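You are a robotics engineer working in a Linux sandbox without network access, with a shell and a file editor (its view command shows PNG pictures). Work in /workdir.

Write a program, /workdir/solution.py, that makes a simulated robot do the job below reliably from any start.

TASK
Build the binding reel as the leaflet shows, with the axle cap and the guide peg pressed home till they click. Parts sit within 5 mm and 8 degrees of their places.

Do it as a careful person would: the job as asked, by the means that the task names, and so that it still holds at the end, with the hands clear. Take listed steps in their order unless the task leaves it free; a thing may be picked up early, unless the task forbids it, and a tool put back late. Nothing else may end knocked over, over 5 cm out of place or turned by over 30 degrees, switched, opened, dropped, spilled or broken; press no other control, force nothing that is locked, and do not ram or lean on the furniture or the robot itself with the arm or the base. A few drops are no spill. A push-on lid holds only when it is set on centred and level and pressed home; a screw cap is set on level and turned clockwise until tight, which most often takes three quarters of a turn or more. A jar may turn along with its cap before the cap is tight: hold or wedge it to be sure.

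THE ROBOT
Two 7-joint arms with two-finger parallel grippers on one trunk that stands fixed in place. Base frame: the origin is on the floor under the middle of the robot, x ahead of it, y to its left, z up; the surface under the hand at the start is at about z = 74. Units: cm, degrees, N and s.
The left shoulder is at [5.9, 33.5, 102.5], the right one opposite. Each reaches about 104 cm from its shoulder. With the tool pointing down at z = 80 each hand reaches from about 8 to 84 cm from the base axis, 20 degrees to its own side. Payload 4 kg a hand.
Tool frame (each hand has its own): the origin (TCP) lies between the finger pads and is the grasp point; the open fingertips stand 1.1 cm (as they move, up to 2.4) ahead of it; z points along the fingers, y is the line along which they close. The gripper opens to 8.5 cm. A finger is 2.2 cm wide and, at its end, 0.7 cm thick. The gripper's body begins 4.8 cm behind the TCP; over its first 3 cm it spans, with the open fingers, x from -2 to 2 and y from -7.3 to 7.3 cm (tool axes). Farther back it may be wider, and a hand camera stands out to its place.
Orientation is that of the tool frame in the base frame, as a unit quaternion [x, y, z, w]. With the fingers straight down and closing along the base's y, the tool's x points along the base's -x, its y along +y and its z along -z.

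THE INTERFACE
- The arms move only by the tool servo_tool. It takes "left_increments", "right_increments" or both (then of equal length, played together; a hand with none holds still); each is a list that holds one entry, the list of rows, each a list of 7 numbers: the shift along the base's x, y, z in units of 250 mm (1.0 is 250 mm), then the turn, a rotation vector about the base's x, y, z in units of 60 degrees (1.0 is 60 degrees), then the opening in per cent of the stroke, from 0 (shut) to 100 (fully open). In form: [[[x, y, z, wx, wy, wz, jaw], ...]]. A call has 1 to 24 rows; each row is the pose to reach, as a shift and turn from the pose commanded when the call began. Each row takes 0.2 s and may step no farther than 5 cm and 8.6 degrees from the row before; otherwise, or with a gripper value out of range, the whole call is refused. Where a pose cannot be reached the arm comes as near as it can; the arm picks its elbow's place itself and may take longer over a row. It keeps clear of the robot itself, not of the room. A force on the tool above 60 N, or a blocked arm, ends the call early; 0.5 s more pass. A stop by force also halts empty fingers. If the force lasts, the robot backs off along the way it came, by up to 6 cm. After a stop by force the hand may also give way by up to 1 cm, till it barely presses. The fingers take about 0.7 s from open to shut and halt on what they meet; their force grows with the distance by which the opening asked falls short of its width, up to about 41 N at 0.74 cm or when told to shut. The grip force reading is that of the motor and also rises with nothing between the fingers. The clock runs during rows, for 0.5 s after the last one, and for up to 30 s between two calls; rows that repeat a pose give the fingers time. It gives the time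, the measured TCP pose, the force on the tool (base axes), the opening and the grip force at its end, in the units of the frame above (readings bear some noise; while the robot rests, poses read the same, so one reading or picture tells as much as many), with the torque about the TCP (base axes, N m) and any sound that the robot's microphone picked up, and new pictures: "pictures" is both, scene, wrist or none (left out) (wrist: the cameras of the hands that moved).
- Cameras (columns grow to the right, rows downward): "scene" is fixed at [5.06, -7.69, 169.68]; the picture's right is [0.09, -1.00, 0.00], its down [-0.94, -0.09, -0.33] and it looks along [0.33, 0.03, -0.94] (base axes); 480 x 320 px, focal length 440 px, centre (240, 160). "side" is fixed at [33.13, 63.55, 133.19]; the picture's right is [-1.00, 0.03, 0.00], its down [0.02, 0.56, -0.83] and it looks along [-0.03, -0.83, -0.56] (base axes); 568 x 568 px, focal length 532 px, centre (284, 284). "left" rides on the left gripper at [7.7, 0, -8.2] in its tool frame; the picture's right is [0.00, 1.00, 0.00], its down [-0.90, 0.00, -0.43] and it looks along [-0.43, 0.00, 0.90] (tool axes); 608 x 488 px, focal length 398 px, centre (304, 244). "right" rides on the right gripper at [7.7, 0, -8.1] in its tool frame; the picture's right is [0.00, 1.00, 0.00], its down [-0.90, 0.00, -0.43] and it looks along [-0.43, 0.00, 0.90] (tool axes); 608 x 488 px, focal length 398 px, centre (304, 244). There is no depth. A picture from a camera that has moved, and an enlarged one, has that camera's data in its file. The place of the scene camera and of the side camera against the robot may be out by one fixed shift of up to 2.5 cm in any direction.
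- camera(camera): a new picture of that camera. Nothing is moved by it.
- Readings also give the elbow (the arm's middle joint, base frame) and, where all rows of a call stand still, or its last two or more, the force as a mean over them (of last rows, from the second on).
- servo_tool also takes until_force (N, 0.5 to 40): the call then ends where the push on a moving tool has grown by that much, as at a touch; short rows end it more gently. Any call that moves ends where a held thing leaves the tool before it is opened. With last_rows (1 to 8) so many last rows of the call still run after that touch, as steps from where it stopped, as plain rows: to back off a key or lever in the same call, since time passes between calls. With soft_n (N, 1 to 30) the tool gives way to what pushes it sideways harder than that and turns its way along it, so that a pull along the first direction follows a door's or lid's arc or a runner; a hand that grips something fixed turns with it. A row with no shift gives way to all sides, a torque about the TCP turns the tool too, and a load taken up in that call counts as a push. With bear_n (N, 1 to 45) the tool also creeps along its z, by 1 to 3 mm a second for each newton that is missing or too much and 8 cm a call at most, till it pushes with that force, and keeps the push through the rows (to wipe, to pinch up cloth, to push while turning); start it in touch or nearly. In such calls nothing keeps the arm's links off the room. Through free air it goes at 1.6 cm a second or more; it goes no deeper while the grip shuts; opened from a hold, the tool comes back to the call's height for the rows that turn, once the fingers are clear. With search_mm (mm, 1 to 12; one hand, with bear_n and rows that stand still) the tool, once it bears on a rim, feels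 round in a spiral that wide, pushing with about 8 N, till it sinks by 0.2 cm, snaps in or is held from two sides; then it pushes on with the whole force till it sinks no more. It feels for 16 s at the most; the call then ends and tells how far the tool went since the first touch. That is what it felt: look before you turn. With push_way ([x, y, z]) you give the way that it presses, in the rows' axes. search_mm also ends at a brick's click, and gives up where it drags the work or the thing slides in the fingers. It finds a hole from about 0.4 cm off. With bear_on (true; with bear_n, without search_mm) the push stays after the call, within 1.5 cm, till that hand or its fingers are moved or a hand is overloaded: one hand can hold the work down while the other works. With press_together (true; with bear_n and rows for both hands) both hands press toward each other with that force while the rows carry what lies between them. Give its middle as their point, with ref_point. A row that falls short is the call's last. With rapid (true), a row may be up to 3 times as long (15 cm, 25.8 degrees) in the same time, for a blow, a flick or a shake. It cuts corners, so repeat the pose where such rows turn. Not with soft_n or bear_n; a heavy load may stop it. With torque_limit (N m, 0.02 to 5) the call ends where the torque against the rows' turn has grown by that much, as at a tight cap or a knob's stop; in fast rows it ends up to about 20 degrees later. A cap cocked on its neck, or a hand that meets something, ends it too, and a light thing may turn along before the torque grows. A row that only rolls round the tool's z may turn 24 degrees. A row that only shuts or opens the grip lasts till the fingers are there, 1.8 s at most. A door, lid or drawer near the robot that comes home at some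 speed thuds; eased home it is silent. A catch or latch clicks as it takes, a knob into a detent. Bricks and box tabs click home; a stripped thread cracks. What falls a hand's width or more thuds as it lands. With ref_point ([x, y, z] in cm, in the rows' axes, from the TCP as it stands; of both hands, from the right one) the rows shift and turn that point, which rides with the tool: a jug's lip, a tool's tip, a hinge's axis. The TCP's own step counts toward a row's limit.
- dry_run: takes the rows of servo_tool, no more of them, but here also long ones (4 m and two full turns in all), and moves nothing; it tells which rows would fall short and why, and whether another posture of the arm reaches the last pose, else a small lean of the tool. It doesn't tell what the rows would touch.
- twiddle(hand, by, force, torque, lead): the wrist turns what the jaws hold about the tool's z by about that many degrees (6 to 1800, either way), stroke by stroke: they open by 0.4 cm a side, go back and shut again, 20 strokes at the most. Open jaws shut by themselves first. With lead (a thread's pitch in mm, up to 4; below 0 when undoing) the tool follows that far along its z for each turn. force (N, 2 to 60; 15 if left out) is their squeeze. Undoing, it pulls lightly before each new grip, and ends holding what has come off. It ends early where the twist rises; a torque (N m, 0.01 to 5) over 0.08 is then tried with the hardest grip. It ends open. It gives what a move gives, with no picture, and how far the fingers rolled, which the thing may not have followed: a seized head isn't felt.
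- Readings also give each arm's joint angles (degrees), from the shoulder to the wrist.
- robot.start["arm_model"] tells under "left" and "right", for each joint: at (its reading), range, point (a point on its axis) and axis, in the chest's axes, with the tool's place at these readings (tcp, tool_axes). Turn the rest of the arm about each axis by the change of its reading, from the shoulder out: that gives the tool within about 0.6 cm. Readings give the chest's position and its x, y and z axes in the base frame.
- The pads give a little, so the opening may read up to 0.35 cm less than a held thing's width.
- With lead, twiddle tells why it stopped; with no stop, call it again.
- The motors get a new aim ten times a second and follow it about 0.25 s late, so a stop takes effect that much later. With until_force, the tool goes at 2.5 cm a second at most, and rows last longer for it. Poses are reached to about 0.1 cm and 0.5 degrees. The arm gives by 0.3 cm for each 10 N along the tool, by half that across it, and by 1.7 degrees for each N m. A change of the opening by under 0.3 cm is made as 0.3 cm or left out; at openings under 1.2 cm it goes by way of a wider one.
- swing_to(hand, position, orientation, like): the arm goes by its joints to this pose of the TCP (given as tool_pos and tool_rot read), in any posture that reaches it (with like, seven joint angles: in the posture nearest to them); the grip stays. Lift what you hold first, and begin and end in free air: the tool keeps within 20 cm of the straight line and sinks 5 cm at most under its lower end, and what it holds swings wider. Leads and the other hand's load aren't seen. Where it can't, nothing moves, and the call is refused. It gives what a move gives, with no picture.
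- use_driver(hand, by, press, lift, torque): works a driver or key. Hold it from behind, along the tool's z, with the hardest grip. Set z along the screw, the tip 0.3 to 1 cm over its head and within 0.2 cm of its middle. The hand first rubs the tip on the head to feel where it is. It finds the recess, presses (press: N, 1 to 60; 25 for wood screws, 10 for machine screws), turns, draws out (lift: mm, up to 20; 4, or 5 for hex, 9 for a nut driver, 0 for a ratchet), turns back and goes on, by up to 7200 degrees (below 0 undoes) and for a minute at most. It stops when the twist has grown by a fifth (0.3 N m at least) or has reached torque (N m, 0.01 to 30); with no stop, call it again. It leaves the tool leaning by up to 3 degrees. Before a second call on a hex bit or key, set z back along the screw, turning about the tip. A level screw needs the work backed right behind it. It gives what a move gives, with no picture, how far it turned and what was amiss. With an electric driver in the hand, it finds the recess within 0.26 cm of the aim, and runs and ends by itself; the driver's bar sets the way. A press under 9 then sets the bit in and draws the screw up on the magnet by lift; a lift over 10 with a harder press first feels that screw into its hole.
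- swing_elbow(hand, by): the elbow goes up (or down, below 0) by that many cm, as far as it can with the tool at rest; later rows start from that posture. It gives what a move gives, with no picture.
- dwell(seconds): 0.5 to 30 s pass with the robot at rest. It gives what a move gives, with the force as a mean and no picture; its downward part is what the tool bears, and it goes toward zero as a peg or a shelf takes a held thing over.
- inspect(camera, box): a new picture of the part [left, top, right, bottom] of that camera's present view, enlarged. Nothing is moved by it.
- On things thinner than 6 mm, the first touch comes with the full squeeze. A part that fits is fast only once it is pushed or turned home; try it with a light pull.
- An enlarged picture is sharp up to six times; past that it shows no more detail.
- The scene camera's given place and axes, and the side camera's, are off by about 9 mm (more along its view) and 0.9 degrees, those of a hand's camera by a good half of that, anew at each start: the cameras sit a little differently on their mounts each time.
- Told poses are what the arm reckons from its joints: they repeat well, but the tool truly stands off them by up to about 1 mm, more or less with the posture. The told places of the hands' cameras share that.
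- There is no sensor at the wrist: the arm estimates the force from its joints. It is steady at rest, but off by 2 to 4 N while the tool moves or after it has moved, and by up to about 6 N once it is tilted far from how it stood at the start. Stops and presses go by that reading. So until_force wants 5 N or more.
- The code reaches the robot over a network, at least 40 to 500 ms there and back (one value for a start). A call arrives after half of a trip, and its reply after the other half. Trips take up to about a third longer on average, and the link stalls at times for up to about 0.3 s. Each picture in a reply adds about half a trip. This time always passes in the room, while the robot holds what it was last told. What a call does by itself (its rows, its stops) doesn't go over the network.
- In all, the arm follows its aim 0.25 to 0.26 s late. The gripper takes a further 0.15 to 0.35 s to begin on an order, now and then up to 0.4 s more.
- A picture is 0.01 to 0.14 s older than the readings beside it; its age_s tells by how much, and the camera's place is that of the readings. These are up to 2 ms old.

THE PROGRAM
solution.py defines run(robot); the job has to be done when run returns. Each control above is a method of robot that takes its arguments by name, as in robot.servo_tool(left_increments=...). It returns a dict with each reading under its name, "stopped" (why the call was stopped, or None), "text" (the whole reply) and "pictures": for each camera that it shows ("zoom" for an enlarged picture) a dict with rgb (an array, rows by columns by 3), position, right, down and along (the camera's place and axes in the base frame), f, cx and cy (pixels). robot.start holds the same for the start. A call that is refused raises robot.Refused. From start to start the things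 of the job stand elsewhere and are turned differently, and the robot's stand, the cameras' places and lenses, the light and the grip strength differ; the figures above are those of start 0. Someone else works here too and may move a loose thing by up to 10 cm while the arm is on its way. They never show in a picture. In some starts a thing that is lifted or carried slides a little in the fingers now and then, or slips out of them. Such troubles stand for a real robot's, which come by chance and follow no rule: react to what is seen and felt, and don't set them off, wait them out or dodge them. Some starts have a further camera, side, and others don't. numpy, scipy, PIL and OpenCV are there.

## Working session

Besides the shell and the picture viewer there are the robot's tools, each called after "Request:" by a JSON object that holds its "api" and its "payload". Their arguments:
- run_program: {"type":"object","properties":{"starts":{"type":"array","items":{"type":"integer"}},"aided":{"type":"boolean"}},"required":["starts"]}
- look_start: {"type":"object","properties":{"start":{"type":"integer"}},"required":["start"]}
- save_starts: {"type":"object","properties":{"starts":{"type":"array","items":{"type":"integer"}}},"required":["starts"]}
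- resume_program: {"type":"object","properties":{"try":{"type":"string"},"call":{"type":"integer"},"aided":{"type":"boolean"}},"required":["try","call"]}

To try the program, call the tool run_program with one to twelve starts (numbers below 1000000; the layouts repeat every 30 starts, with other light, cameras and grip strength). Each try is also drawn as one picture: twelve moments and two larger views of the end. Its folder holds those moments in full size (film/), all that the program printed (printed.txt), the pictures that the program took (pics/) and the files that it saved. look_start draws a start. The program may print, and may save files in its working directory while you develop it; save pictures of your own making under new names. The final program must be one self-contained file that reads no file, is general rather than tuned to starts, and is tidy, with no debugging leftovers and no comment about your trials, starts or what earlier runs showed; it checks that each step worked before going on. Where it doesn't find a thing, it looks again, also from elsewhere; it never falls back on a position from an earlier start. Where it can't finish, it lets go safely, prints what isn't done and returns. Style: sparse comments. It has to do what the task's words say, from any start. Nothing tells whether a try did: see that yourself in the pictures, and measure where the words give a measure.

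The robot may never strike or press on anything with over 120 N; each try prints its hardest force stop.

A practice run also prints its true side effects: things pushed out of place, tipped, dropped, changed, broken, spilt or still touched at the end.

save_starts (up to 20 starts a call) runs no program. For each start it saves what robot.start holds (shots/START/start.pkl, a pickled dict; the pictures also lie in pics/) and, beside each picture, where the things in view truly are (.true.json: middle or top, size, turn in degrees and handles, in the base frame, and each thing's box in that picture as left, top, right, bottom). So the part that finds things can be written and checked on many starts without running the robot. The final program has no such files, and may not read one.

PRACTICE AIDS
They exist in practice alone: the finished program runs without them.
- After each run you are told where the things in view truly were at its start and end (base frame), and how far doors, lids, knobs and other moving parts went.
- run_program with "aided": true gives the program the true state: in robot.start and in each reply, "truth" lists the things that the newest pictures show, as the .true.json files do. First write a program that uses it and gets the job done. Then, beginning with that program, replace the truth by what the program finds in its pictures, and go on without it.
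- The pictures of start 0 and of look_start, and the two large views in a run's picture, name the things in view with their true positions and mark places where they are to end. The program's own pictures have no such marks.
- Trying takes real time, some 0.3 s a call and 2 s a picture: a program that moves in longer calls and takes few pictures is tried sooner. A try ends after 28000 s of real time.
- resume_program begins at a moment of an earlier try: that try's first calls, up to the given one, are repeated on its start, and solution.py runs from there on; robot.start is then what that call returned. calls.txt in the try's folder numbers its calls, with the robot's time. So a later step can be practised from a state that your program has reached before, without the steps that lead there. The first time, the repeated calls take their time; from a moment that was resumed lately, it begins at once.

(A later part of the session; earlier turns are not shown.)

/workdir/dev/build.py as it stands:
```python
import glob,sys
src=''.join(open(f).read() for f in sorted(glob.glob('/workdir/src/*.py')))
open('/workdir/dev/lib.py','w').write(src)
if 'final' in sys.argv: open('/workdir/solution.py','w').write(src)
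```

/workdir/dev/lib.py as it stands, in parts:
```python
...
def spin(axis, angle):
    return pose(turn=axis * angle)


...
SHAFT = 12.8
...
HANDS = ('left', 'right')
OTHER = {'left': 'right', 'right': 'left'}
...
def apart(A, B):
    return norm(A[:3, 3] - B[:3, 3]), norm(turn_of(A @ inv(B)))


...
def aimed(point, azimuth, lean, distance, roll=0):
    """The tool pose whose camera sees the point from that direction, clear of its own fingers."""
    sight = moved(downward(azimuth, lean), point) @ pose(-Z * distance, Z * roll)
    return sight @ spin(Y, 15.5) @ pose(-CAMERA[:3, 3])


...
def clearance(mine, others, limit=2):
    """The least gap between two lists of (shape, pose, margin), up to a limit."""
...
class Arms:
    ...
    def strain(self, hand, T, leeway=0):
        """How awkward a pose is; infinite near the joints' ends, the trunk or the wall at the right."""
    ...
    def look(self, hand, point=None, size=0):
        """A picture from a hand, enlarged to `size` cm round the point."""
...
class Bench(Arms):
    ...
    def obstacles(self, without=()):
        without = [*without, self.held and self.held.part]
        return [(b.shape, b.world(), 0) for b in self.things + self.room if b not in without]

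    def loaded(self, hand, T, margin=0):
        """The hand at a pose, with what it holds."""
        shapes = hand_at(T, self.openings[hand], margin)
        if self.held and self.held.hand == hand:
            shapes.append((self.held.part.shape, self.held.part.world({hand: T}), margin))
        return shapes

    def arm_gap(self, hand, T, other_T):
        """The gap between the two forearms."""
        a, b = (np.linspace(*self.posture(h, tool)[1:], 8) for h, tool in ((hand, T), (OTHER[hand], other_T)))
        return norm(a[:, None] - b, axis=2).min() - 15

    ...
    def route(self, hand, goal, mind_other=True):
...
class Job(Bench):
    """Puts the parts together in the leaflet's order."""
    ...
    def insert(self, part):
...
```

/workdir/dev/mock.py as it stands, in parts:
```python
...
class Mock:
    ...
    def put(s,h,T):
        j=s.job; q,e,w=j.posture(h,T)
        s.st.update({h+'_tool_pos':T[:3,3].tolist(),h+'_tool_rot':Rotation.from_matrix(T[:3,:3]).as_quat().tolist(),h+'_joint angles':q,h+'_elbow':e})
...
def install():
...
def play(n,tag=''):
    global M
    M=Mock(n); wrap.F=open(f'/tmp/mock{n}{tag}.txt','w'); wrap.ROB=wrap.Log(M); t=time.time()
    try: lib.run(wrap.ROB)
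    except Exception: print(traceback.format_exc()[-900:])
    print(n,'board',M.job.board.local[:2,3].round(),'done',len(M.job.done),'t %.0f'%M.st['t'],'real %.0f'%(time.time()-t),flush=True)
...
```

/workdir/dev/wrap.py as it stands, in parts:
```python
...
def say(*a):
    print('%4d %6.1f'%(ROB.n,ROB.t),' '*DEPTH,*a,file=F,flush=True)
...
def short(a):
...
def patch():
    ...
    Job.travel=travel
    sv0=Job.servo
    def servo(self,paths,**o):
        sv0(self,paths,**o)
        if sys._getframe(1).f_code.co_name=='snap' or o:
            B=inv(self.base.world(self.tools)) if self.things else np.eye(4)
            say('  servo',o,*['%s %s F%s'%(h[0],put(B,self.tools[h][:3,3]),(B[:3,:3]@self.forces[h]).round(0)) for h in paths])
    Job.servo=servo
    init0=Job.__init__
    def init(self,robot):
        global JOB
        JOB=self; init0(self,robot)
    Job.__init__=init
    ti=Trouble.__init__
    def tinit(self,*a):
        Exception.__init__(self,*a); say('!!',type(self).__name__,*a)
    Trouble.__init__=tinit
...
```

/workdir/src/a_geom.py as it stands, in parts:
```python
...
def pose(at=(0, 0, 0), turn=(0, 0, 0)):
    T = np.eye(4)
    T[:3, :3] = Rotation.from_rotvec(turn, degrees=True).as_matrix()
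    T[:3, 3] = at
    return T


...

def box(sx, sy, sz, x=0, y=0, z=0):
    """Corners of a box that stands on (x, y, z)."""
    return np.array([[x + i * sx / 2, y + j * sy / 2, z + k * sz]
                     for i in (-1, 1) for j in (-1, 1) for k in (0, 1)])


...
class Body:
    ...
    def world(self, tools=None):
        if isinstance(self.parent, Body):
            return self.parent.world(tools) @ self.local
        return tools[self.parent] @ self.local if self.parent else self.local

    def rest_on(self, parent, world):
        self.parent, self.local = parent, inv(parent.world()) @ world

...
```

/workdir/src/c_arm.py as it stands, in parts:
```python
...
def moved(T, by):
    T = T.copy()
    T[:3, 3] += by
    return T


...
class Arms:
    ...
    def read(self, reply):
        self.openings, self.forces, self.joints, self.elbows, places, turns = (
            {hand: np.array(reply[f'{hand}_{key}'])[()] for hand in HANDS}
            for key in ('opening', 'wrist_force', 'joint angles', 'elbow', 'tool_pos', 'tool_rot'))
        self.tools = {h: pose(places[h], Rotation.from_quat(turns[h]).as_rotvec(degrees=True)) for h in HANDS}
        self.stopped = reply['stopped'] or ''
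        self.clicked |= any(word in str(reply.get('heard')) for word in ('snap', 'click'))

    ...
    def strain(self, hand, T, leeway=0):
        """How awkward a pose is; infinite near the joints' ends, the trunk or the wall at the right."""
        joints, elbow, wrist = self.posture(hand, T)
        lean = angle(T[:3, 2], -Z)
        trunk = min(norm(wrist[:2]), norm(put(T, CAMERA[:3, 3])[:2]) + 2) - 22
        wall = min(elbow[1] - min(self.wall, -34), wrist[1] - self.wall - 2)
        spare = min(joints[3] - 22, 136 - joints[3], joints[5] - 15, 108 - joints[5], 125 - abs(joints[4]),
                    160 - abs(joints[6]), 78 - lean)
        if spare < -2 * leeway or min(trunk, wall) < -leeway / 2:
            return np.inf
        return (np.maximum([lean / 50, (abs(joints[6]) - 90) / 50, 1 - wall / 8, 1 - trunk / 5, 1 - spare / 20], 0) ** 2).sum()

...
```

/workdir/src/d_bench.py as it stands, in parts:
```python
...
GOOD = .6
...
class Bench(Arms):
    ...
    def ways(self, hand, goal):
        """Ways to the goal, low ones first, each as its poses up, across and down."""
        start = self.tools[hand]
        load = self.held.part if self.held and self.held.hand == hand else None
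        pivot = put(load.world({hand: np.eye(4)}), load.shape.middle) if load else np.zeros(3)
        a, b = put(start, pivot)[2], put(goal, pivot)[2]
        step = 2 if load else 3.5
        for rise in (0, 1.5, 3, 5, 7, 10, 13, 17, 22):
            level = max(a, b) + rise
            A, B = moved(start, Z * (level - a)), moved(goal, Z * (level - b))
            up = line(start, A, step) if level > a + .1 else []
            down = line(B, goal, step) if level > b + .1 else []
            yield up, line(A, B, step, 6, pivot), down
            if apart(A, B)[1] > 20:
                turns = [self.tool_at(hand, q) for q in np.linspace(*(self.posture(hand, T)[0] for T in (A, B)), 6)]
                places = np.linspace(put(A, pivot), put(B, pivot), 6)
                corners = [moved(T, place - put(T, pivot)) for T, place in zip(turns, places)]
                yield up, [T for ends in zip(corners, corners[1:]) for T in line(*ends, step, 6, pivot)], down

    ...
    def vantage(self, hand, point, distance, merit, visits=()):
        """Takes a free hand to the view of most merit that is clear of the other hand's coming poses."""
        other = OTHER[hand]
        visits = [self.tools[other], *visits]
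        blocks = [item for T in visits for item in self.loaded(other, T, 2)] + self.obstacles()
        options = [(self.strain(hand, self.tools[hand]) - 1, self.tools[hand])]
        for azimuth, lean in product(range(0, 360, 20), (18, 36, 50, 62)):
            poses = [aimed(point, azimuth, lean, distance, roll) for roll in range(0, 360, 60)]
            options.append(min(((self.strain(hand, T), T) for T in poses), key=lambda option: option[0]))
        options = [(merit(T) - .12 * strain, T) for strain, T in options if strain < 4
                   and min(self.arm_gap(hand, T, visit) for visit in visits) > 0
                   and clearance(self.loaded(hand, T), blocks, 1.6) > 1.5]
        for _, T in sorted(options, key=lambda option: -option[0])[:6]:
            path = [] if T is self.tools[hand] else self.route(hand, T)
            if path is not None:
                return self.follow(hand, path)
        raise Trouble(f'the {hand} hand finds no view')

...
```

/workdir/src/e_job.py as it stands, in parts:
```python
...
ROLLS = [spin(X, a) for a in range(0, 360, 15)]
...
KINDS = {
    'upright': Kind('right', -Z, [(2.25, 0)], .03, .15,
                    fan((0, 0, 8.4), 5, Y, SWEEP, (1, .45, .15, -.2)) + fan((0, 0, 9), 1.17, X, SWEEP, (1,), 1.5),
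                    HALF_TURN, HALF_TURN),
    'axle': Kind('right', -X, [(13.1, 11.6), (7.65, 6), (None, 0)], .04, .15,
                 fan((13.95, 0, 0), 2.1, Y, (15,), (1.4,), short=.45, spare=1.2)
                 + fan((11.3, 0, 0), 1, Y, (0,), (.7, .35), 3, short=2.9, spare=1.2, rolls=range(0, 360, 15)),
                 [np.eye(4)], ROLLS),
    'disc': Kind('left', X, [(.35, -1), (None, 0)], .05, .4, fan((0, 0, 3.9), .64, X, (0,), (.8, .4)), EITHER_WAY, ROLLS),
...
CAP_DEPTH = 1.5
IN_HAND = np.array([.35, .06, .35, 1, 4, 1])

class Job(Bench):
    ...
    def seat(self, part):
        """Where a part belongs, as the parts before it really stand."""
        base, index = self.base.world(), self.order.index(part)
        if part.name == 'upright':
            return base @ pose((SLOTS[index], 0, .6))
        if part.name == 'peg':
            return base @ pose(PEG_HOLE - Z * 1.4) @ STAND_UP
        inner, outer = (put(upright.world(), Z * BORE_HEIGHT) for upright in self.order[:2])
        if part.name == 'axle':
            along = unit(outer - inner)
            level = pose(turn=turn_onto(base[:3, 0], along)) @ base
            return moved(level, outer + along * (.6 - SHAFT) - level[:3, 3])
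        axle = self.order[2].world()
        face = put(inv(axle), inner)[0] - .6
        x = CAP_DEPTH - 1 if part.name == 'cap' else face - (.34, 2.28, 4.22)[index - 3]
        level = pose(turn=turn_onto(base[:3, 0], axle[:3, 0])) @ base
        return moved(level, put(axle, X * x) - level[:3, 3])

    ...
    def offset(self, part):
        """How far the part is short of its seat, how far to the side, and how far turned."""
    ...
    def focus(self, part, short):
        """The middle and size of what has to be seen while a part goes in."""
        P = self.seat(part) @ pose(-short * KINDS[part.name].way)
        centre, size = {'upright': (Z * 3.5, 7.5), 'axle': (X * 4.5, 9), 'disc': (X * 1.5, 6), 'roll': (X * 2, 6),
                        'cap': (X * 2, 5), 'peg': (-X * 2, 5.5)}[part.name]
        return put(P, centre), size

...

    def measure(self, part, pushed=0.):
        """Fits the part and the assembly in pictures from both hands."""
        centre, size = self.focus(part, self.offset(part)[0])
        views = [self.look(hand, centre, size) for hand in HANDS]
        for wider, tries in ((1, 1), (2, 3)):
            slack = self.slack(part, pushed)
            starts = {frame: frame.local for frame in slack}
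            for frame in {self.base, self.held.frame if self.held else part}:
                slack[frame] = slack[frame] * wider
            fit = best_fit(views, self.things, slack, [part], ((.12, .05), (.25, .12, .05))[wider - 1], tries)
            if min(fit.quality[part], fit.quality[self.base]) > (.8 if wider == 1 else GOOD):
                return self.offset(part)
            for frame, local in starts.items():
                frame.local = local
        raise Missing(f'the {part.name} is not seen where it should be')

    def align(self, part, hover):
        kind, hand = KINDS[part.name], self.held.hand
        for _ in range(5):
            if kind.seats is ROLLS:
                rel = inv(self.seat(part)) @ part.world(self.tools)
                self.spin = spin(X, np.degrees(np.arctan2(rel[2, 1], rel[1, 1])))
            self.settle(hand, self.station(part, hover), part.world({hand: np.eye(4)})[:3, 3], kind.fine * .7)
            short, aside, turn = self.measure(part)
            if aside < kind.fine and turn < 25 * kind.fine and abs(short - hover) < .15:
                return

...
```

Request:
{"api": "run_program", "payload": {"starts": [1]}}

```text
start 1: the program ran to its end; ended at 292 s after 227 calls; force stops 0; side effects: none; picture: runs/019_start1/film.png
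truly, at the start (base frame, cm): reel base middle [50.4, 9.6, 76.1], turned -91.0 degrees; reel upright middle [53.7, -8.6, 80.8], turned -91.0 degrees; reel upright middle [53.6, -14.2, 80.8], turned -91.0 degrees; crank axle middle [37.6, -9.8, 79.0], turned -89.0 degrees; reel disc middle [54.1, 33.6, 79.6], turned 2.0 degrees; reel disc middle [54.1, 29.6, 79.6], turned 2.0 degrees; coral binding roll middle [38.2, 34.7, 78.3], turned 63.0 degrees; axle cap middle [38.1, 26.7, 76.8], turned 168.0 degrees; guide peg middle [35.9, 14.8, 79.0], turned -91.0 degrees; axle rest middle [37.7, -8.3, 78.0], turned -91.0 degrees; disc holder middle [54.1, 31.6, 76.1], turned -91.0 degrees; roll rest middle [38.1, 30.7, 75.3], turned -91.0 degrees; upright holder middle [53.6, -11.4, 75.6], turned -91.0 degrees; blue project board middle [45.4, 10.7, 74.4], turned -91.0 degrees; peg holder middle [35.9, 14.8, 75.8], turned -91.0 degrees; binding reel leaflet middle [77.6, -3.0, 87.3], turned -91.0 degrees
truly, at the end (base frame, cm): reel base middle [50.3, 9.6, 76.1], turned -91.0 degrees; reel upright middle [50.3, 7.6, 81.0], turned -91.0 degrees; reel upright middle [50.2, 2.1, 81.0], turned -91.0 degrees; crank axle middle [50.3, 5.8, 82.7], turned -5.0 degrees; reel disc middle [54.1, 33.6, 79.6], turned 2.0 degrees; reel disc middle [54.1, 29.6, 79.6], turned 2.0 degrees; coral binding roll middle [38.2, 34.7, 78.3], turned 63.0 degrees; axle cap middle [38.1, 26.7, 76.8], turned 168.0 degrees; guide peg middle [35.9, 14.8, 79.0], turned -91.0 degrees; upright holder middle [53.6, -11.4, 75.6], turned -91.0 degrees; disc holder middle [54.1, 31.6, 76.1], turned -91.0 degrees; roll rest middle [38.1, 30.7, 75.3], turned -91.0 degrees; axle rest middle [37.6,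 -8.3, 78.0], turned -91.0 degrees; peg holder middle [35.9, 14.8, 75.8], turned -91.0 degrees; blue project board middle [45.4, 10.7, 74.4], turned -91.0 degrees; binding reel leaflet middle [77.6, -3.0, 87.3], turned -91.0 degrees
Not done: the axle is not home
calls 227 t 292 real 328 cpu 39 done 2
```

```bash
cd /workdir; sed -n '/park right/,$p' runs/019_start1/trace.txt | cut -c1-210 | head -150
```

```text
  26   59.5   park right
  28   64.4   park -> True cpu0.0
  28   64.4   fit#19 board:0.99/565 base:0.93/544 upright:0.93/196 axle re:0.70/287 disc ho:0.95/97 roll re:0.70/167 peg hol:0.94/120 upright:0.85/107 upright:0.79/51 axle:0.77/140 disc:0.86/129 disc:0.86/99 ro
  28   64.4   fit#20 base:0.96/544 | 
  28   64.4   fit#21 base:0.76/528 | 
  28   64.4   fit#22 board:0.99/565 base:0.93/544 upright:0.93/196 axle re:0.70/286 disc ho:0.95/97 roll re:0.70/167 peg hol:0.94/120 upright:0.85/107 upright:0.78/50 axle:0.77/139 disc:0.86/129 disc:0.86/98 ro
  28   64.4  mount upright
  28   64.4   set_base
  28   64.4   fetch upright
  28   64.4    plan upright P[19.2  8.5  0.4] lean180 cam-0 . (0 1.12 4.05) -> plan(right c0.0 w5.0) cpu0.2
  28   64.4    take upright plan(right c0.0 w5.0)
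  32   80.2     travel right P[19.2  8.5 18.8] lean0 cam180 j [ 19  36 -14  77   9  67  56] elbow y -36 6s cpu0.0
  33   80.2      fit#23 upright:1.00/34 upright:0.91/18 upright:0.74/21 | 
  33   80.2      fit#24 upright:1.00/34 upright:0.91/18 upright:0.74/21 | 
  33   80.2     refit upright holder . -> True cpu0.2
  33   80.2     fit#25 upright:0.91/18 upright:1.00/34 | 
  35   84.8       servo {'until_force': 9} r [18.14  3.47  9.83] F[1. 1. 0.]
  38   87.9   insert upright
  38   87.9    watch upright
  42   99.9    travel right P[ 3.   4.9 14. ] lean0 cam180 j [ 37  48 -11  64   9  69  41] elbow y -25 3s cpu0.0
  44   99.9     fit#26 base:1.00/59 upright:0.93/53 | 
  44   99.9    measure upright 0.10 -> (4.10 0.13 0.60) cpu0.2
  44   99.9    align upright 2.25
  52  105.6      fit#27 base:1.00/55 upright:0.90/53 | 
  52  105.6     measure upright -> (2.30 0.02 0.27) cpu0.2
  52  105.6    advance upright 0
  53  110.8       servo {'until_force': 7} r [2.02 0.01 9.95] F[-1.  3.  1.]
  54  111.7       servo {'until_force': 7} r [1.97 0.04 9.96] F[1. 3. 3.]
  56  111.7      fit#28 base:0.98/55 upright:0.90/35 | 
  56  111.7     measure upright -> (0.00 0.05 0.21) cpu0.2
  56  111.7    advance -> 0.00 cpu0.2
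  56  111.7    release base
  58  114.9   secure upright
  60  114.9     fit#29 base:0.98/78 upright:0.92/49 | 
  60  114.9    measure upright 0.10 -> (0.01 0.05 0.32) cpu0.2
  60  114.9  mount upright
  60  114.9   fetch upright
  60  114.9    plan upright P[24.8  8.5  0.4] lean180 cam0 . (0 1.12 4.05) -> plan(right c0.0 w5.0) cpu0.1
  60  114.9    take upright plan(right c0.0 w5.0)
  61  118.0     travel right P[24.8  8.5 18.8] lean0 cam-180 j [ 13  34 -13  82   8  65  62] elbow y -39 3s cpu0.0
  62  118.0      fit#30 upright:1.00/43 upright:0.88/18 | 
  62  118.0      fit#31 upright:1.00/43 upright:0.88/18 | 
  62  118.0     refit upright holder . -> True cpu0.2
  62  118.0     fit#32 upright:0.88/18 upright:1.00/42 | 
  64  122.5       servo {'until_force': 9} r [23.73  3.51  9.88] F[0. 2. 0.]
  66  124.5   insert upright
  66  124.5    watch upright
  67  127.9    travel right P[ 8.5  5.1 14. ] lean0 cam180 j [ 32  43 -12  74   9  64  45] elbow y -29 3s cpu0.0
  69  127.9     fit#33 base:0.96/55 upright:0.90/45 upright:0.92/46 | 
  69  127.9    measure upright 0.10 -> (4.07 0.05 0.74) cpu0.3
  69  127.9    align upright 2.25
  77  133.8      fit#34 base:0.97/51 upright:0.93/45 upright:0.92/44 | 
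  77  133.8     measure upright -> (2.23 0.08 0.35) cpu0.3
  85  139.6      fit#35 base:0.97/52 upright:0.93/45 upright:0.86/45 | 
  85  139.6     measure upright -> (2.24 0.04 0.32) cpu0.3
  93  145.2      fit#36 base:0.97/52 upright:0.93/45 upright:0.92/45 | 
  93  145.2     measure upright -> (2.24 0.08 0.42) cpu0.3
 101  150.9      fit#37 base:0.97/51 upright:0.93/45 upright:0.84/45 | 
 101  150.9     measure upright -> (2.35 0.07 0.22) cpu0.3
 109  156.6      fit#38 base:0.96/51 upright:0.94/45 upright:0.86/45 | 
 109  156.6     measure upright -> (2.27 0.08 0.24) cpu0.3
 109  156.6    advance upright 0
 110  161.9       servo {'until_force': 7} r [ 7.44 -0.02  9.96] F[-0.  2.  4.]
 112  161.9      fit#39 base:0.95/44 upright:0.93/45 upright:0.92/31 | 
 112  161.9     measure upright -> (0.01 0.11 0.74) cpu0.2
 112  161.9    advance -> 0.01 cpu0.3
 112  161.9    release base
 114  165.0   secure upright
 116  165.0     fit#40 base:0.95/53 upright:0.92/44 upright:0.89/42 | 
 116  165.0    measure upright 0.10 -> (0.03 0.09 0.60) cpu0.3
 116  165.0  mount axle
 116  165.0   fetch axle
 116  165.0    plan axle P[12.1 -7.5  6.1] lean180 cam-0 . (0 6.55 14.90) -> plan(right c0.0 w2.1) cpu0.4
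 116  165.0    take axle plan(right c0.0 w2.1)
 118  170.7     travel right P[28.6 -7.5 15.7] lean15 cam180 j [ -5  16 -22 121 -13  40  84] elbow y -45 3s cpu0.0
 119  170.7      fit#41 axle re:0.97/35 axle:0.89/30 | 
 119  170.7      fit#42 axle re:0.97/35 axle:0.90/30 | 
 119  170.7     refit axle rest . -> True cpu0.2
 119  170.7     fit#43 axle:0.89/30 axle re:0.97/35 | 
 122  176.4       servo {'until_force': 9} r [ 25.3  -12.61   7.07] F[-1.  1. -1.]
 126  181.8   insert axle
 126  181.8    watch axle
 128  186.2    travel right P[25.4  5.  10.7] lean15 cam180 j [ 13  33   0 102 -22  43  92] elbow y -39 4s cpu0.1
 130  186.2     fit#44 base:0.89/8 upright:0.96/24 upright:0.84/23 axle:0.81/52 | 
 130  186.2    measure axle 0.10 -> (15.08 0.09 0.21) cpu0.2
 130  186.2    align axle 13.10
 138  192.2      fit#45 base:0.94/24 upright:0.95/27 upright:0.85/23 axle:0.80/50 | 
 138  192.2      fit#46 base:0.94/24 upright:0.95/27 upright:0.85/23 axle:0.79/50 | 
 138  192.2      fit#47 base:0.94/24 upright:0.95/27 upright:0.85/23 axle:0.80/50 | 
 138  192.2      fit#48 base:0.94/24 upright:0.95/27 upright:0.85/23 axle:0.80/50 | 
 138  192.2     measure axle -> (13.13 0.03 0.16) cpu1.0
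 138  192.2    advance axle 11.60
 139  196.4       servo {'until_force': 8} r [20.9  -0.08 10.74] F[-1.  1. -3.]
 141  196.4      fit#49 base:0.92/38 upright:0.95/29 upright:0.84/23 axle:0.80/49 | 
 141  196.4      fit#50 base:0.92/38 upright:0.95/29 upright:0.84/23 axle:0.79/50 | 
 141  196.4      fit#51 base:0.92/38 upright:0.95/29 upright:0.84/23 axle:0.79/50 | 
 141  196.4      fit#52 base:0.92/38 upright:0.95/29 upright:0.84/23 axle:0.80/50 | 
 141  196.4     measure axle 0.60 -> (11.62 0.10 0.09) cpu1.1
 141  196.4    advance -> 11.62 cpu1.1
 141  196.4    align axle 7.65
 149  203.5      fit#53 base:0.92/55 upright:0.95/30 upright:0.86/31 axle:0.75/41 | uprigh[ 0.02 -0.01 -0.02  0.14  1.5  -0.01]
 149  203.5      fit#54 base:0.92/55 upright:0.95/30 upright:0.86/31 axle:0.75/41 | uprigh[ 0.02 -0.01 -0.02  0.13  1.5  -0.01]
 149  203.5      fit#55 base:0.92/55 upright:0.95/30 upright:0.86/31 axle:0.75/41 | uprigh[ 0.02 -0.01 -0.02  0.14  1.5  -0.01]
 149  203.5      fit#56 base:0.92/55 upright:0.95/30 upright:0.86/31 axle:0.75/41 | uprigh[ 0.02 -0.01 -0.02  0.14  1.5  -0.01]
 149  203.5     measure axle -> (7.43 0.05 0.44) cpu1.4
 157  210.2      fit#57 base:0.90/54 upright:0.95/30 upright:0.84/30 axle:0.76/43 | 
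 157  210.2      fit#58 base:0.90/54 upright:0.95/30 upright:0.84/30 axle:0.76/43 | 
 157  210.2      fit#59 base:0.89/54 upright:0.95/30 upright:0.84/30 axle:0.76/43 | 
 157  210.2      fit#60 base:0.90/54 upright:0.95/30 upright:0.84/30 axle:0.77/43 | 
 157  210.2     measure axle -> (7.83 0.06 1.02) cpu1.1
 164  215.9      fit#61 base:0.93/55 upright:0.95/30 upright:0.85/30 axle:0.75/42 | 
 164  215.9      fit#62 base:0.93/55 upright:0.95/30 upright:0.85/30 axle:0.75/42 | 
 164  215.9      fit#63 base:0.93/55 upright:0.95/30 upright:0.86/30 axle:0.75/42 | 
 164  215.9      fit#64 base:0.92/55 upright:0.95/30 upright:0.85/30 axle:0.75/42 | 
 164  215.9     measure axle -> (7.67 0.05 0.49) cpu1.3
 172  222.8      fit#65 base:0.91/55 upright:0.95/30 upright:0.86/30 axle:0.75/42 | 
 172  222.8      fit#66 base:0.91/55 upright:0.95/30 upright:0.86/30 axle:0.75/42 | 
 172  222.8      fit#67 base:0.91/55 upright:0.95/30 upright:0.86/30 axle:0.75/42 | 
 172  222.8      fit#68 base:0.91/55 upright:0.95/30 upright:0.86/30 axle:0.74/42 | 
 172  222.8     measure axle -> (7.65 0.01 0.18) cpu1.5
 172  222.8    advance axle 6
 173  227.5       servo {'until_force': 8} r [15.36 -0.16 10.66] F[ 0.  3. -3.]
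 175  227.5      fit#69 base:0.95/50 upright:0.96/30 upright:0.89/39 axle:0.77/36 | uprigh[ 0.01  0.    0.01 -0.09 -1.57 -0.06]
 175  227.5      fit#70 base:0.95/50 upright:0.96/30 upright:0.89/39 axle:0.77/37 | uprigh[ 0.01  0.    0.01 -0.09 -1.57 -0.06]
 175  227.5      fit#71 base:0.95/50 upright:0.95/30 upright:0.89/39 axle:0.77/37 | uprigh[ 0.01  0.    0.01 -0.09 -1.57 -0.06]
 175  227.5      fit#72 base:0.95/50 upright:0.96/30 upright:0.89/39 axle:0.77/37 | uprigh[ 0.01  0.    0.01 -0.09 -1.57 -0.06]
 175  227.5     measure axle 0.60 -> (5.95 0.03 0.31) cpu1.4
 175  227.5    advance -> 5.95 cpu1.4
 175  227.5    advance axle 0.45
 176  233.1       servo {'until_force': 8} r [ 9.86 -0.18 10.68] F[ 1.  2. -3.]
 178  233.1      fit#73 base:0.96/62 upright:0.94/41 upright:0.91/38 axle:0.74/26 | uprigh[ 0.01 -0.    0.02  0.2  -1.77 -0.13]
 178  233.1      fit#74 base:0.96/62 upright:0.94/41 upright:0.91/38 axle:0.72/27 | uprigh[ 0.01 -0.    0.02  0.19 -1.78 -0.13] grip[-0.11  0.06  0.1   1.58 -0.05  0.8 ]
 178  233.1      fit#75 base:0.96/62 upright:0.94/41 upright:0.91/38 axle:0.72/27 | uprigh[ 0.01 -0.    0.02  0.19 -1.78 -0.13] grip[-0.11  0.06  0.1   1.58 -0.05  0.81]
 178  233.1      fit#76 base:0.96/62 upright:0.94/41 upright:0.91/38 axle:0.72/27 | uprigh[ 0.01 -0.    0.02  0.19 -1.78 -0.13] grip[-0.11  0.06  0.09  1.58 -0.05  0.8 ]
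 178  233.1     measure axle 0.60 -> (0.78 0.12 0.14) cpu1.4
 178  233.1    advance -> 0.78 cpu1.4
 179  237.8    advance axle 0.45
 180  241.6       servo {'until_force': 8} r [ 9.58 -0.06 10.64] F[-0.  2. -2.]
 182  241.6      fit#77 base:0.96/63 upright:0.96/43 upright:0.93/38 axle:0.73/27 | 
 182  241.6      fit#78 base:0.95/63 upright:0.96/43 upright:0.93/38 axle:0.74/27 | 
 182  241.6      fit#79 base:0.95/63 upright:0.96/43 upright:0.93/37 axle:0.73/27 | 
 182  241.6      fit#80 base:0.95/63 upright:0.96/43 upright:0.93/38 axle:0.74/27 | 
 182  241.6     measure axle 0.60 -> (0.48 0.23 0.43) cpu1.4
 182  241.6    advance -> 0.48 cpu1.4
 182  241.6    release base
 184  246.3   secure axle
 186  246.3     fit#81 base:0.96/70 upright:0.92/43 upright:0.89/32 axle:0.74/36 | uprigh[ 0.01  0.01 -0.02 -0.11  1.75 -0.02] axle[ 0.22 -0.    0.02  1.62  0.24 -0.26]
 186  246.3     fit#82 base:0.96/70 upright:0.92/43 upright:0.88/32 axle:0.76/36 | uprigh[ 0.01  0.01 -0.02 -0.12  1.74 -0.03] axle[ 0.2  -0.09  0.08  2.27  0.3  -0.11]
 186  246.3     fit#83 base:0.96/70 upright:0.92/43 upright:0.88/32 axle:0.76/36 | uprigh[ 0.01  0.01 -0.02 -0.12  1.74 -0.03] axle[ 0.2  -0.09  0.08  2.29  0.3  -0.11]
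 186  246.3     fit#84 base:0.96/70 upright:0.92/43 upright:0.88/32 axle:0.76/36 | uprigh[ 0.01  0.01 -0.02 -0.12  1.74 -0.03] axle[ 0.2  -0.09  0.08  2.27  0.3  -0.11]
```

```bash
cd /workdir && cat > dev/fm.py <<'EOF'
"""fm.py run n n n -> /tmp/m.png of fit overlays"""
import sys,cv2,glob,numpy as np
d=glob.glob(f'/workdir/runs/{sys.argv[1]}*')[0]
ims=[cv2.imread(f'{d}/fits/{int(n):03d}.jpg') for n in sys.argv[2:]]
w=max(i.shape[1] for i in ims)
cv2.imwrite('/tmp/m.png',np.vstack([np.pad(i,((0,0),(0,w-i.shape[1]),(0,0))) for i in ims]))
EOF
grep -A60 "fit#84" runs/019_start1/trace.txt | grep -v "fit#" | cut -c1-150 | head -24; python3 dev/fm.py 019 36 65 76
```

```text
 186  246.3    measure axle 0.10 -> (0.39 0.15 0.79) cpu1.5
 186  246.3    push_home axle
 186  246.3     reach_for . axle [50.35  0.3  84.5 ] [0.02 1.   0.  ] 0.39
 188  251.0      travel right P[13.7  5.1 11.6] lean10 cam180 j [ 32  37   4  90 -15  49  70] elbow y -31 1s cpu0.0
 195  257.2     reach_for -> right cpu0.2
 196  258.7       servo {'until_force': 10} r [10.26  0.12 11.64] F[ 2.  2. -0.]
 200  260.7    measure axle 0.10 -> (0.17 0.12 0.68) cpu1.5
 200  260.7    push_home axle
 200  260.7     reach_for . axle [50.32  0.53 84.5 ] [0.02 1.   0.  ] 0.17
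 201  263.9      travel right P[13.4  5.1 11.6] lean10 cam180 j [ 32  38   4  90 -16  49  70] elbow y -31 3s cpu0.0
 203  266.0     reach_for -> right cpu0.2
 204  267.2       servo {'until_force': 10} r [10.3   0.15 11.67] F[ 2.  2. -0.]
 208  269.3    measure axle 0.10 -> (0.16 0.07 0.24) cpu1.5
 208  269.3    push_home axle
 208  269.3     reach_for . axle [50.26  0.54 84.51] [0.02 1.   0.  ] 0.16
 209  272.6      travel right P[13.4  5.  11.7] lean10 cam180 j [ 32  38   4  90 -15  49  70] elbow y -30 3s cpu0.0
 216  278.8     reach_for -> right cpu0.2
 217  280.1       servo {'until_force': 10} r [10.25  0.07 11.61] F[2. 2. 1.]
 221  282.5    measure axle 0.10 -> (0.17 0.05 0.07) cpu1.6
 221  282.5    push_home axle
 221  282.5     reach_for . axle [50.21  0.54 84.5 ] [0.02 1.   0.  ] 0.17
 222  285.9      travel right P[13.4  5.  11.6] lean10 cam180 j [ 32  38   5  90 -15  49  71] elbow y -30 3s cpu0.0
 224  288.0     reach_for -> right cpu0.2
 225  289.2       servo {'until_force': 10} r [10.26 -0.02 11.71] F[2. 2. 0.]
```

View /tmp/m.png

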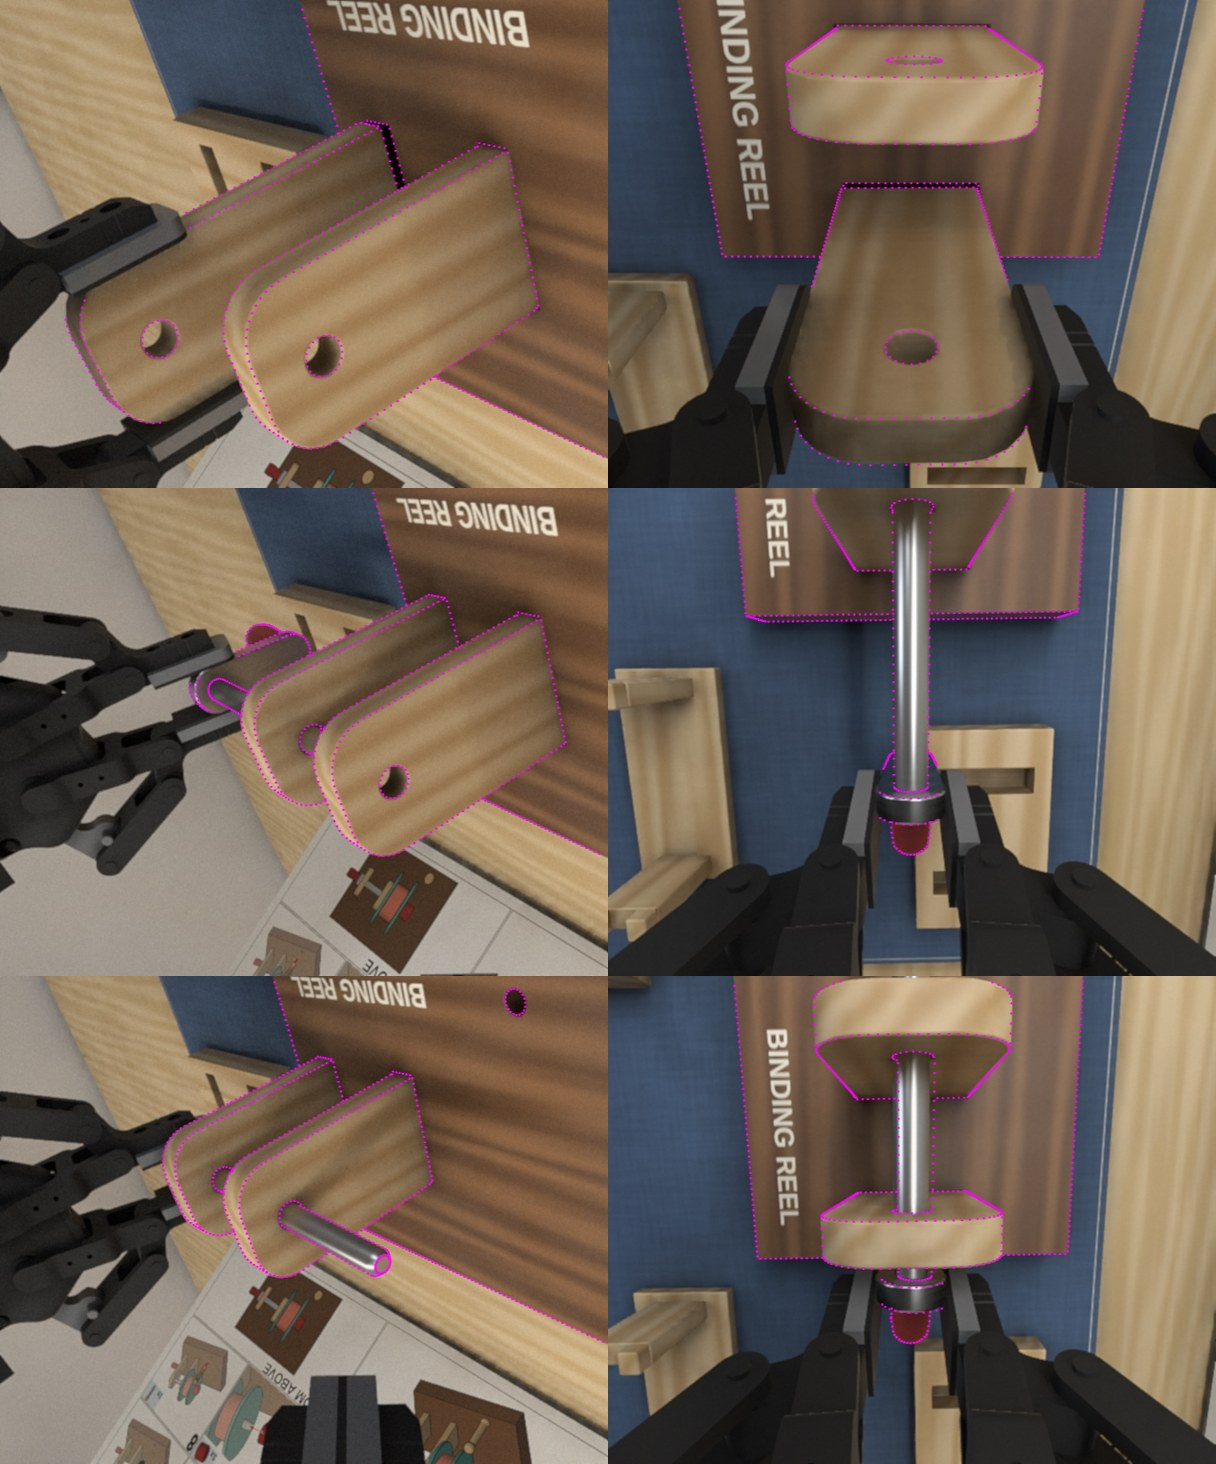

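```bash
cd /workdir && python3 - <<'EOF'
s=open('src/d_bench.py').read()
s=s.replace("""        for rise in (0, 1.5, 3, 5, 7, 10, 13, 17, 22):
            level = max(a, b) + rise
            A, B = moved(start, Z * (level - a)), moved(goal, Z * (level - b))
""","""        for rise in (0, 1.5, 3, 4.5, 6, 8, 10, 12, 15, 18, 22, 27):
            level = min(a, b) + rise
            A, B = moved(start, Z * max(level - a, 0)), moved(goal, Z * max(level - b, 0))
""")
open('src/d_bench.py','w').write(s)
s=open('src/c_arm.py').read()
s=s.replace("136 - joints[3], ","2 * (141 - joints[3]), ")
open('src/c_arm.py','w').write(s)
s=open('src/e_job.py').read()
s=s.replace("[np.eye(4)], ROLLS),","[spin(X, a) for a in (0, 8, -8, 16, -16)], ROLLS),")
s=s.replace("outer + along * (.6 - SHAFT)","outer + along * (.75 - SHAFT)")
open('src/e_job.py','w').write(s)
EOF
python3 dev/mock.py 0 2 6 8 11 26; tail -12 /tmp/mock2.txt | cut -c1-160
```

```text
0 board [37. -6.] done 8 t 297 real 10
Not done: the right hand finds no view
2 board [46.  2.] done 4 t 172 real 7
6 board [ 53. -14.] done 8 t 247 real 8
8 board [42. -2.] done 8 t 286 real 10
11 board [41.  3.] done 8 t 283 real 10
26 board [58. -4.] done 8 t 284 real 10
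 145  161.8   secure disc
 147  161.8    measure disc 0.10 -> (-0.00 0.00 0.00) cpu0.0
 147  161.8  mount roll
 147  161.8   fetch roll
 147  161.8    plan roll P[-24.   -7.5   3.5] lean180 cam0 . (0 2.81 7.42) -> plan(left c0.0 w5.5) cpu0.7
 147  161.8    take roll plan(left c0.0 w5.5)
 150  166.7     travel left P[-26.5  -5.1  12.6] lean21 cam4 j [ -4  30   0 106 -16  61 101] elbow y 33 4s cpu0.0
 151  166.7     refit roll rest . -> True cpu0.0
 153  170.5       servo {'until_force': 9} l [-25.21 -12.22   4.26] F[0. 0. 0.]
 155  171.9   insert roll
 155  171.9    watch roll
 155  171.9     !! Trouble the right hand finds no view
```

```bash
cd /workdir && cat > /tmp/t5.py <<'EOF'
import sys; sys.path.insert(0,'/workdir/dev')
import mock; from mock import *
install()
v0=Job.vantage
def v(self,hand,point,distance,merit,visits=()):
    try: v0(self,hand,point,distance,merit,visits)
    except Trouble:
        other=OTHER[hand]; vis=[self.tools[other],*visits]
        print('visits',[wrap.short(T) for T in vis]); print('now',wrap.short(self.tools[hand]),self.joints[hand])
        blocks = [item for T in vis for item in self.loaded(other, T, 2)] + self.obstacles()
        for azimuth, lean in product(range(0, 360, 20), (36, 50)):
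            poses = [aimed(point, azimuth, lean, distance, roll) for roll in range(0, 360, 60)]
            s,T=min(((self.strain(hand, T), T) for T in poses), key=lambda option: option[0])
            if s<4: print(azimuth,lean,'%.1f'%s,wrap.short(T),'%.1f %.1f'%(min(self.arm_gap(hand, T, visit) for visit in vis),clearance(self.loaded(hand, T), blocks, 1.6)),bool(self.route(hand,T)))
        raise
Job.vantage=v
play(2)
EOF
python3 /tmp/t5.py
```

```text
visits ['P[-24.2  -7.3   4.2] lean21 cam4', 'P[-7.2  5.  10.3] lean15 cam0', 'P[-5.7  5.  10.3] lean15 cam0', 'P[-0.1  5.  10.3] lean15 cam0', 'P[-7.2  5.  17.3] lean15 cam0', 'P[-0.1  5.  17.3] lean15 cam0', 'P[-24.2  -7.3  11.2] lean21 cam4', 'P[-19.9  -4.3  12.7] lean19 cam3', 'P[-15.7  -1.2  14.2] lean17 cam2', 'P[-11.4   1.9  15.8] lean15 cam1']
now P[ 9.6 -2.4 23.3] lean47 cam-31 [ 12.8   10.32   0.   130.81 -84.82  32.3  -59.5 ]
100 36 1.3 P[-11.8  -1.   26.7] lean31 cam132 -11.9 -2.9 False
120 36 0.4 P[-9.3 -3.4 26.7] lean31 cam152 -9.8 -0.4 True
120 50 1.0 P[-12.6  -5.3  24. ] lean44 cam151 -1.1 -1.0 False
140 36 0.2 P[-8.1 -0.3 28.2] lean21 cam-131 -13.6 -3.2 True
140 50 0.5 P[-10.9  -3.5  26. ] lean35 cam-131 -7.8 -0.4 False
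160 36 0.2 P[-6.  -1.5 28.2] lean21 cam-111 -8.5 -0.8 True
160 50 0.5 P[-7.5 -5.5 26. ] lean35 cam-111 -3.8 -0.8 True
180 36 0.4 P[ 0.9 -4.2 26.7] lean31 cam-148 10.2 -0.8 True
180 50 1.2 P[-3.7 -6.3 26. ] lean35 cam-91 3.4 0.7 True
200 36 0.7 P[ 3.8 -2.1 26.7] lean31 cam-128 14.3 0.4 True
200 50 1.0 P[ 0.2 -5.6 26. ] lean35 cam-71 10.4 0.2 True
220 50 2.2 P[ 8.2 -2.2 24. ] lean44 cam-109 24.1 0.9 True
240 36 0.8 P[ 2.  -3.6 26.7] lean31 cam26 11.8 -0.9 True
240 50 0.8 P[ 6.1 -0.8 26. ] lean35 cam-31 18.1 -1.0 True
260 36 0.4 P[ 4.6 -1.2 26.7] lean31 cam46 15.0 -0.5 True
260 50 0.5 P[ 7.5  2.9 26. ] lean35 cam-11 18.5 -1.3 True
280 36 0.2 P[ 3.4  6.1 28.2] lean21 cam9 9.5 -1.1 True
280 50 0.5 P[ 7.6  6.8 26. ] lean35 cam9 18.6 -1.4 True
300 36 0.2 P[ 2.6  8.4 28.2] lean21 cam29 9.1 -0.9 True
300 50 0.5 P[ 6.3 10.5 26. ] lean35 cam29 17.5 -0.5 True
320 36 0.4 P[ 5.9  8.9 26.7] lean31 cam106 15.9 -0.9 True
320 50 0.9 P[ 8.4 11.8 24. ] lean44 cam108 22.0 0.5 True
340 36 1.1 P[ 3.9 11.9 26.7] lean31 cam126 13.4 0.3 True
Not done: the right hand finds no view
2 board [46.  2.] done 4 t 172 real 9
```

```bash
cd /workdir && python3 - <<'EOF'
s=open('src/d_bench.py').read()
s=s.replace("""        for azimuth, lean in product(range(0, 360, 20), (18, 36, 50, 62)):
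            poses = [aimed(point, azimuth, lean, distance, roll) for roll in range(0, 360, 60)]
""","""        for azimuth, lean, farther in product(range(0, 360, 20), (18, 36, 50, 62), (0, 9)):
            poses = [aimed(point, azimuth, lean, distance + farther, roll) for roll in range(0, 360, 60)]
""")
open('src/d_bench.py','w').write(s)
s=open('src/e_job.py').read()
s=s.replace('''        centre, size = self.focus(part, self.offset(part)[0])
        views = [self.look(hand, centre, size) for hand in HANDS]
''','''        centre, size = self.focus(part, self.offset(part)[0])
        views = [self.look(hand, centre, size) for hand in HANDS]
        for body in self.order:
            if body.parent is self.base:
                self.centre(body)
''')
s=s.replace('''    def measure(self, part, pushed=0.):''','''    def centre(self, part):
        """Takes a part that has been put in to be in line with its seat."""
        seat = self.seat(part)
        rel = inv(seat) @ part.world()
        turn = Z * 180 * (rel[0, 0] < 0) if part.name == 'upright' else X * roll_of(rel)
        sag = Z * {'axle': .05, 'disc': .1, 'roll': .33}.get(part.name, 0)
        part.rest_on(self.base, seat @ pose(rel[:3, 3] * abs(KINDS[part.name].way) - sag, turn))

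    def measure(self, part, pushed=0.):''')
s=s.replace('''                rel = inv(self.seat(part)) @ part.world(self.tools)
                self.spin = spin(X, np.degrees(np.arctan2(rel[2, 1], rel[1, 1])))
''','''                self.spin = spin(X, roll_of(inv(self.seat(part)) @ part.world(self.tools)))
''')
s=s.replace("if min(fit.quality[part], fit.quality[self.base]) > (.8 if wider == 1 else GOOD):","if min(fit.quality[part] + .1 * (part.name == 'axle'), fit.quality[self.base]) > (.8, GOOD)[wider - 1]:")
s=s.replace("IN_HAND = np.array([.35, .06, .35, 1, 4, 1])","IN_HAND = np.array([.35, .04, .35, .6, 4, .6])")
open('src/e_job.py','w').write(s)
s=open('src/a_geom.py').read()
s=s.replace('''def box(''','''def roll_of(T):
    return np.degrees(np.arctan2(T[2, 1], T[1, 1]))


def box(''',1)
open('src/a_geom.py','w').write(s)
s=open('dev/wrap.py').read()
s=s.replace("    init0=Job.__init__","""    st0=Job.settle
    def settle(self,hand,goal,point=(0,0,0),within=.025):
        seq=[]; c0=self.call
        def call(n,**k):
            c0(n,**k); now=self.tools[hand]; seq.append('%s/%.1f'%(((put(now,point)-put(goal,point))*100).round().astype(int),apart(now,goal)[1]))
        self.call=call
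        try: st0(self,hand,goal,point,within)
        finally: del self.call; say('  settle',*seq)
    Job.settle=settle
    init0=Job.__init__""")
open('dev/wrap.py','w').write(s)
EOF
export OMP_NUM_THREADS=1 OPENBLAS_NUM_THREADS=1; (python3 dev/mock.py $(seq 0 14) > /tmp/a.txt 2>&1 &  sleep 2; python3 dev/mock.py $(seq 15 29) > /tmp/b.txt 2>&1; wait); cat /tmp/a.txt /tmp/b.txt | cut -c1-150 | grep -v "done 8"; grep -h "plan .*->" /tmp/mock*.txt | awk '{print $4,$(NF-3),$(NF-2),$(NF-1)}' | sort | uniq -c
```

```text
Not done: the right hand has no free way
15 board [42. -1.] done 6 t 229 real 14
Not done: the right hand has no free way
23 board [42.  0.] done 6 t 229 real 13
     30 axle plan(right c0.0 w2.1)
      1 base plan(left c0.0 w4.2)
      1 base plan(right c0.0 w4.2)
     30 cap plan(left c0.5 w2.4)
     60 disc plan(left c0.0 w0.6)
     28 peg plan(left c0.0 w1.8)
     30 roll plan(left c0.0 w5.5)
     60 upright plan(right c0.0 w5.0)
```

Request:
{"api": "run_program", "payload": {"starts": [1,4]}}

```text
start 1: the program ran to its end; ended at 338 s after 276 calls; force stops 0; side effects: none; picture: runs/020_start1/film.png
truly, at the start (base frame, cm): reel base middle [50.4, 9.6, 76.1], turned -91.0 degrees; reel upright middle [53.7, -8.6, 80.8], turned -91.0 degrees; reel upright middle [53.6, -14.2, 80.8], turned -91.0 degrees; crank axle middle [37.6, -9.8, 79.0], turned -89.0 degrees; reel disc middle [54.1, 33.6, 79.6], turned 2.0 degrees; reel disc middle [54.1, 29.6, 79.6], turned 2.0 degrees; coral binding roll middle [38.2, 34.7, 78.3], turned 63.0 degrees; axle cap middle [38.1, 26.7, 76.8], turned 168.0 degrees; guide peg middle [35.9, 14.8, 79.0], turned -91.0 degrees; axle rest middle [37.7, -8.3, 78.0], turned -91.0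 degrees; disc holder middle [54.1, 31.6, 76.1], turned -91.0 degrees; roll rest middle [38.1, 30.7, 75.3], turned -91.0 degrees; upright holder middle [53.6, -11.4, 75.6], turned -91.0 degrees; blue project board middle [45.4, 10.7, 74.4], turned -91.0 degrees; peg holder middle [35.9, 14.8, 75.8], turned -91.0 degrees; binding reel leaflet middle [77.6, -3.0, 87.3], turned -91.0 degrees
truly, at the end (base frame, cm): reel base middle [50.4, 9.6, 76.1], turned -91.0 degrees; reel upright middle [50.4, 7.6, 81.0], turned -91.0 degrees; reel upright middle [50.3, 2.1, 81.0], turned -91.0 degrees; crank axle middle [50.3, 5.7, 82.7], turned 180.0 degrees; reel disc middle [54.1, 33.6, 79.6], turned 84.0 degrees; reel disc middle [50.3, 9.4, 84.5], turned -1.0 degrees; coral binding roll middle [38.2, 34.7, 78.3], turned 63.0 degrees; axle cap middle [38.1, 26.7, 76.8], turned 168.0 degrees; guide peg middle [35.9, 14.8, 79.0], turned -91.0 degrees; upright holder middle [53.6, -11.4, 75.6], turned -91.0 degrees; axle rest middle [37.7, -8.3, 78.0], turned -91.0 degrees; blue project board middle [45.4, 10.7, 74.4], turned -91.0 degrees; peg holder middle [35.9, 14.8, 75.8], turned -91.0 degrees; binding reel leaflet middle [77.6, -3.0, 87.3], turned -91.0 degrees; roll rest middle [38.1, 30.7, 75.3], turned -91.0 degrees; disc holder middle [54.1, 31.6, 76.1], turned -91.0 degrees
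Not done: the disc is not seen where it should be
calls 276 t 337 real 419 cpu 39 done 3

start 4: the program ran to its end; ended at 88 s after 38 calls; force stops 0; side effects: reel upright0 is still touched; picture: runs/020_start4/film.png
truly, at the start (base frame, cm): reel base middle [52.1, -0.7, 76.1], turned -92.0 degrees; reel upright middle [55.0, -19.0, 80.8], turned -92.0 degrees; reel upright middle [54.8, -24.6, 80.8], turned -92.0 degrees; crank axle middle [39.0, -19.8, 79.0], turned -91.0 degrees; reel disc middle [56.4, 23.2, 79.6], turned 1.0 degrees; reel disc middle [56.3, 19.2, 79.6], turned 0.0 degrees; coral binding roll middle [40.4, 24.7, 78.3], turned 62.0 degrees; axle cap middle [40.2, 16.7, 76.8], turned 167.0 degrees; guide peg middle [37.8, 4.8, 79.0], turned -92.0 degrees; upright holder middle [54.9, -21.8, 75.6], turned -92.0 degrees; axle rest middle [39.0, -18.3, 78.0], turned -92.0 degrees; disc holder middle [56.3, 21.2, 76.1], turned -92.0 degrees; roll rest middle [40.3, 20.7, 75.3], turned -92.0 degrees; blue project board middle [47.1, 0.5, 74.4], turned -92.0 degrees; peg holder middle [37.8, 4.8, 75.8], turned -92.0 degrees; binding reel leaflet middle [77.9, 10.7, 87.3], turned -85.0 degrees
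truly, at the end (base frame, cm): reel base middle [52.1, -0.7, 76.1], turned -92.0 degrees; reel upright middle [55.1, -19.0, 80.8], turned -92.0 degrees; reel upright middle [54.8, -24.6, 80.8], turned -92.0 degrees; crank axle middle [39.0, -19.8, 79.0], turned -91.0 degrees; reel disc middle [56.4, 23.2, 79.6], turned 1.0 degrees; reel disc middle [56.3, 19.2, 79.6], turned 0.0 degrees; coral binding roll middle [40.4, 24.7, 78.3], turned 62.0 degrees; axle cap middle [40.2, 16.7, 76.8], turned 167.0 degrees; guide peg middle [37.8, 4.8, 79.0], turned -92.0 degrees; upright holder middle [54.9, -21.8, 75.6], turned -92.0 degrees; axle rest middle [39.0, -18.3, 78.0], turned -92.0 degrees; blue project board middle [47.1, 0.5, 74.4], turned -92.0 degrees; peg holder middle [37.8, 4.8, 75.8], turned -92.0 degrees; roll rest middle [40.3, 20.7, 75.3], turned -92.0 degrees; binding reel leaflet middle [77.9, 10.7, 87.3], turned -85.0 degrees; disc holder middle [56.3, 21.2, 76.1], turned -92.0 degrees
Not done: the left hand fell short of its way. 
calls 38 t 88 real 91 cpu 16 done 0
```

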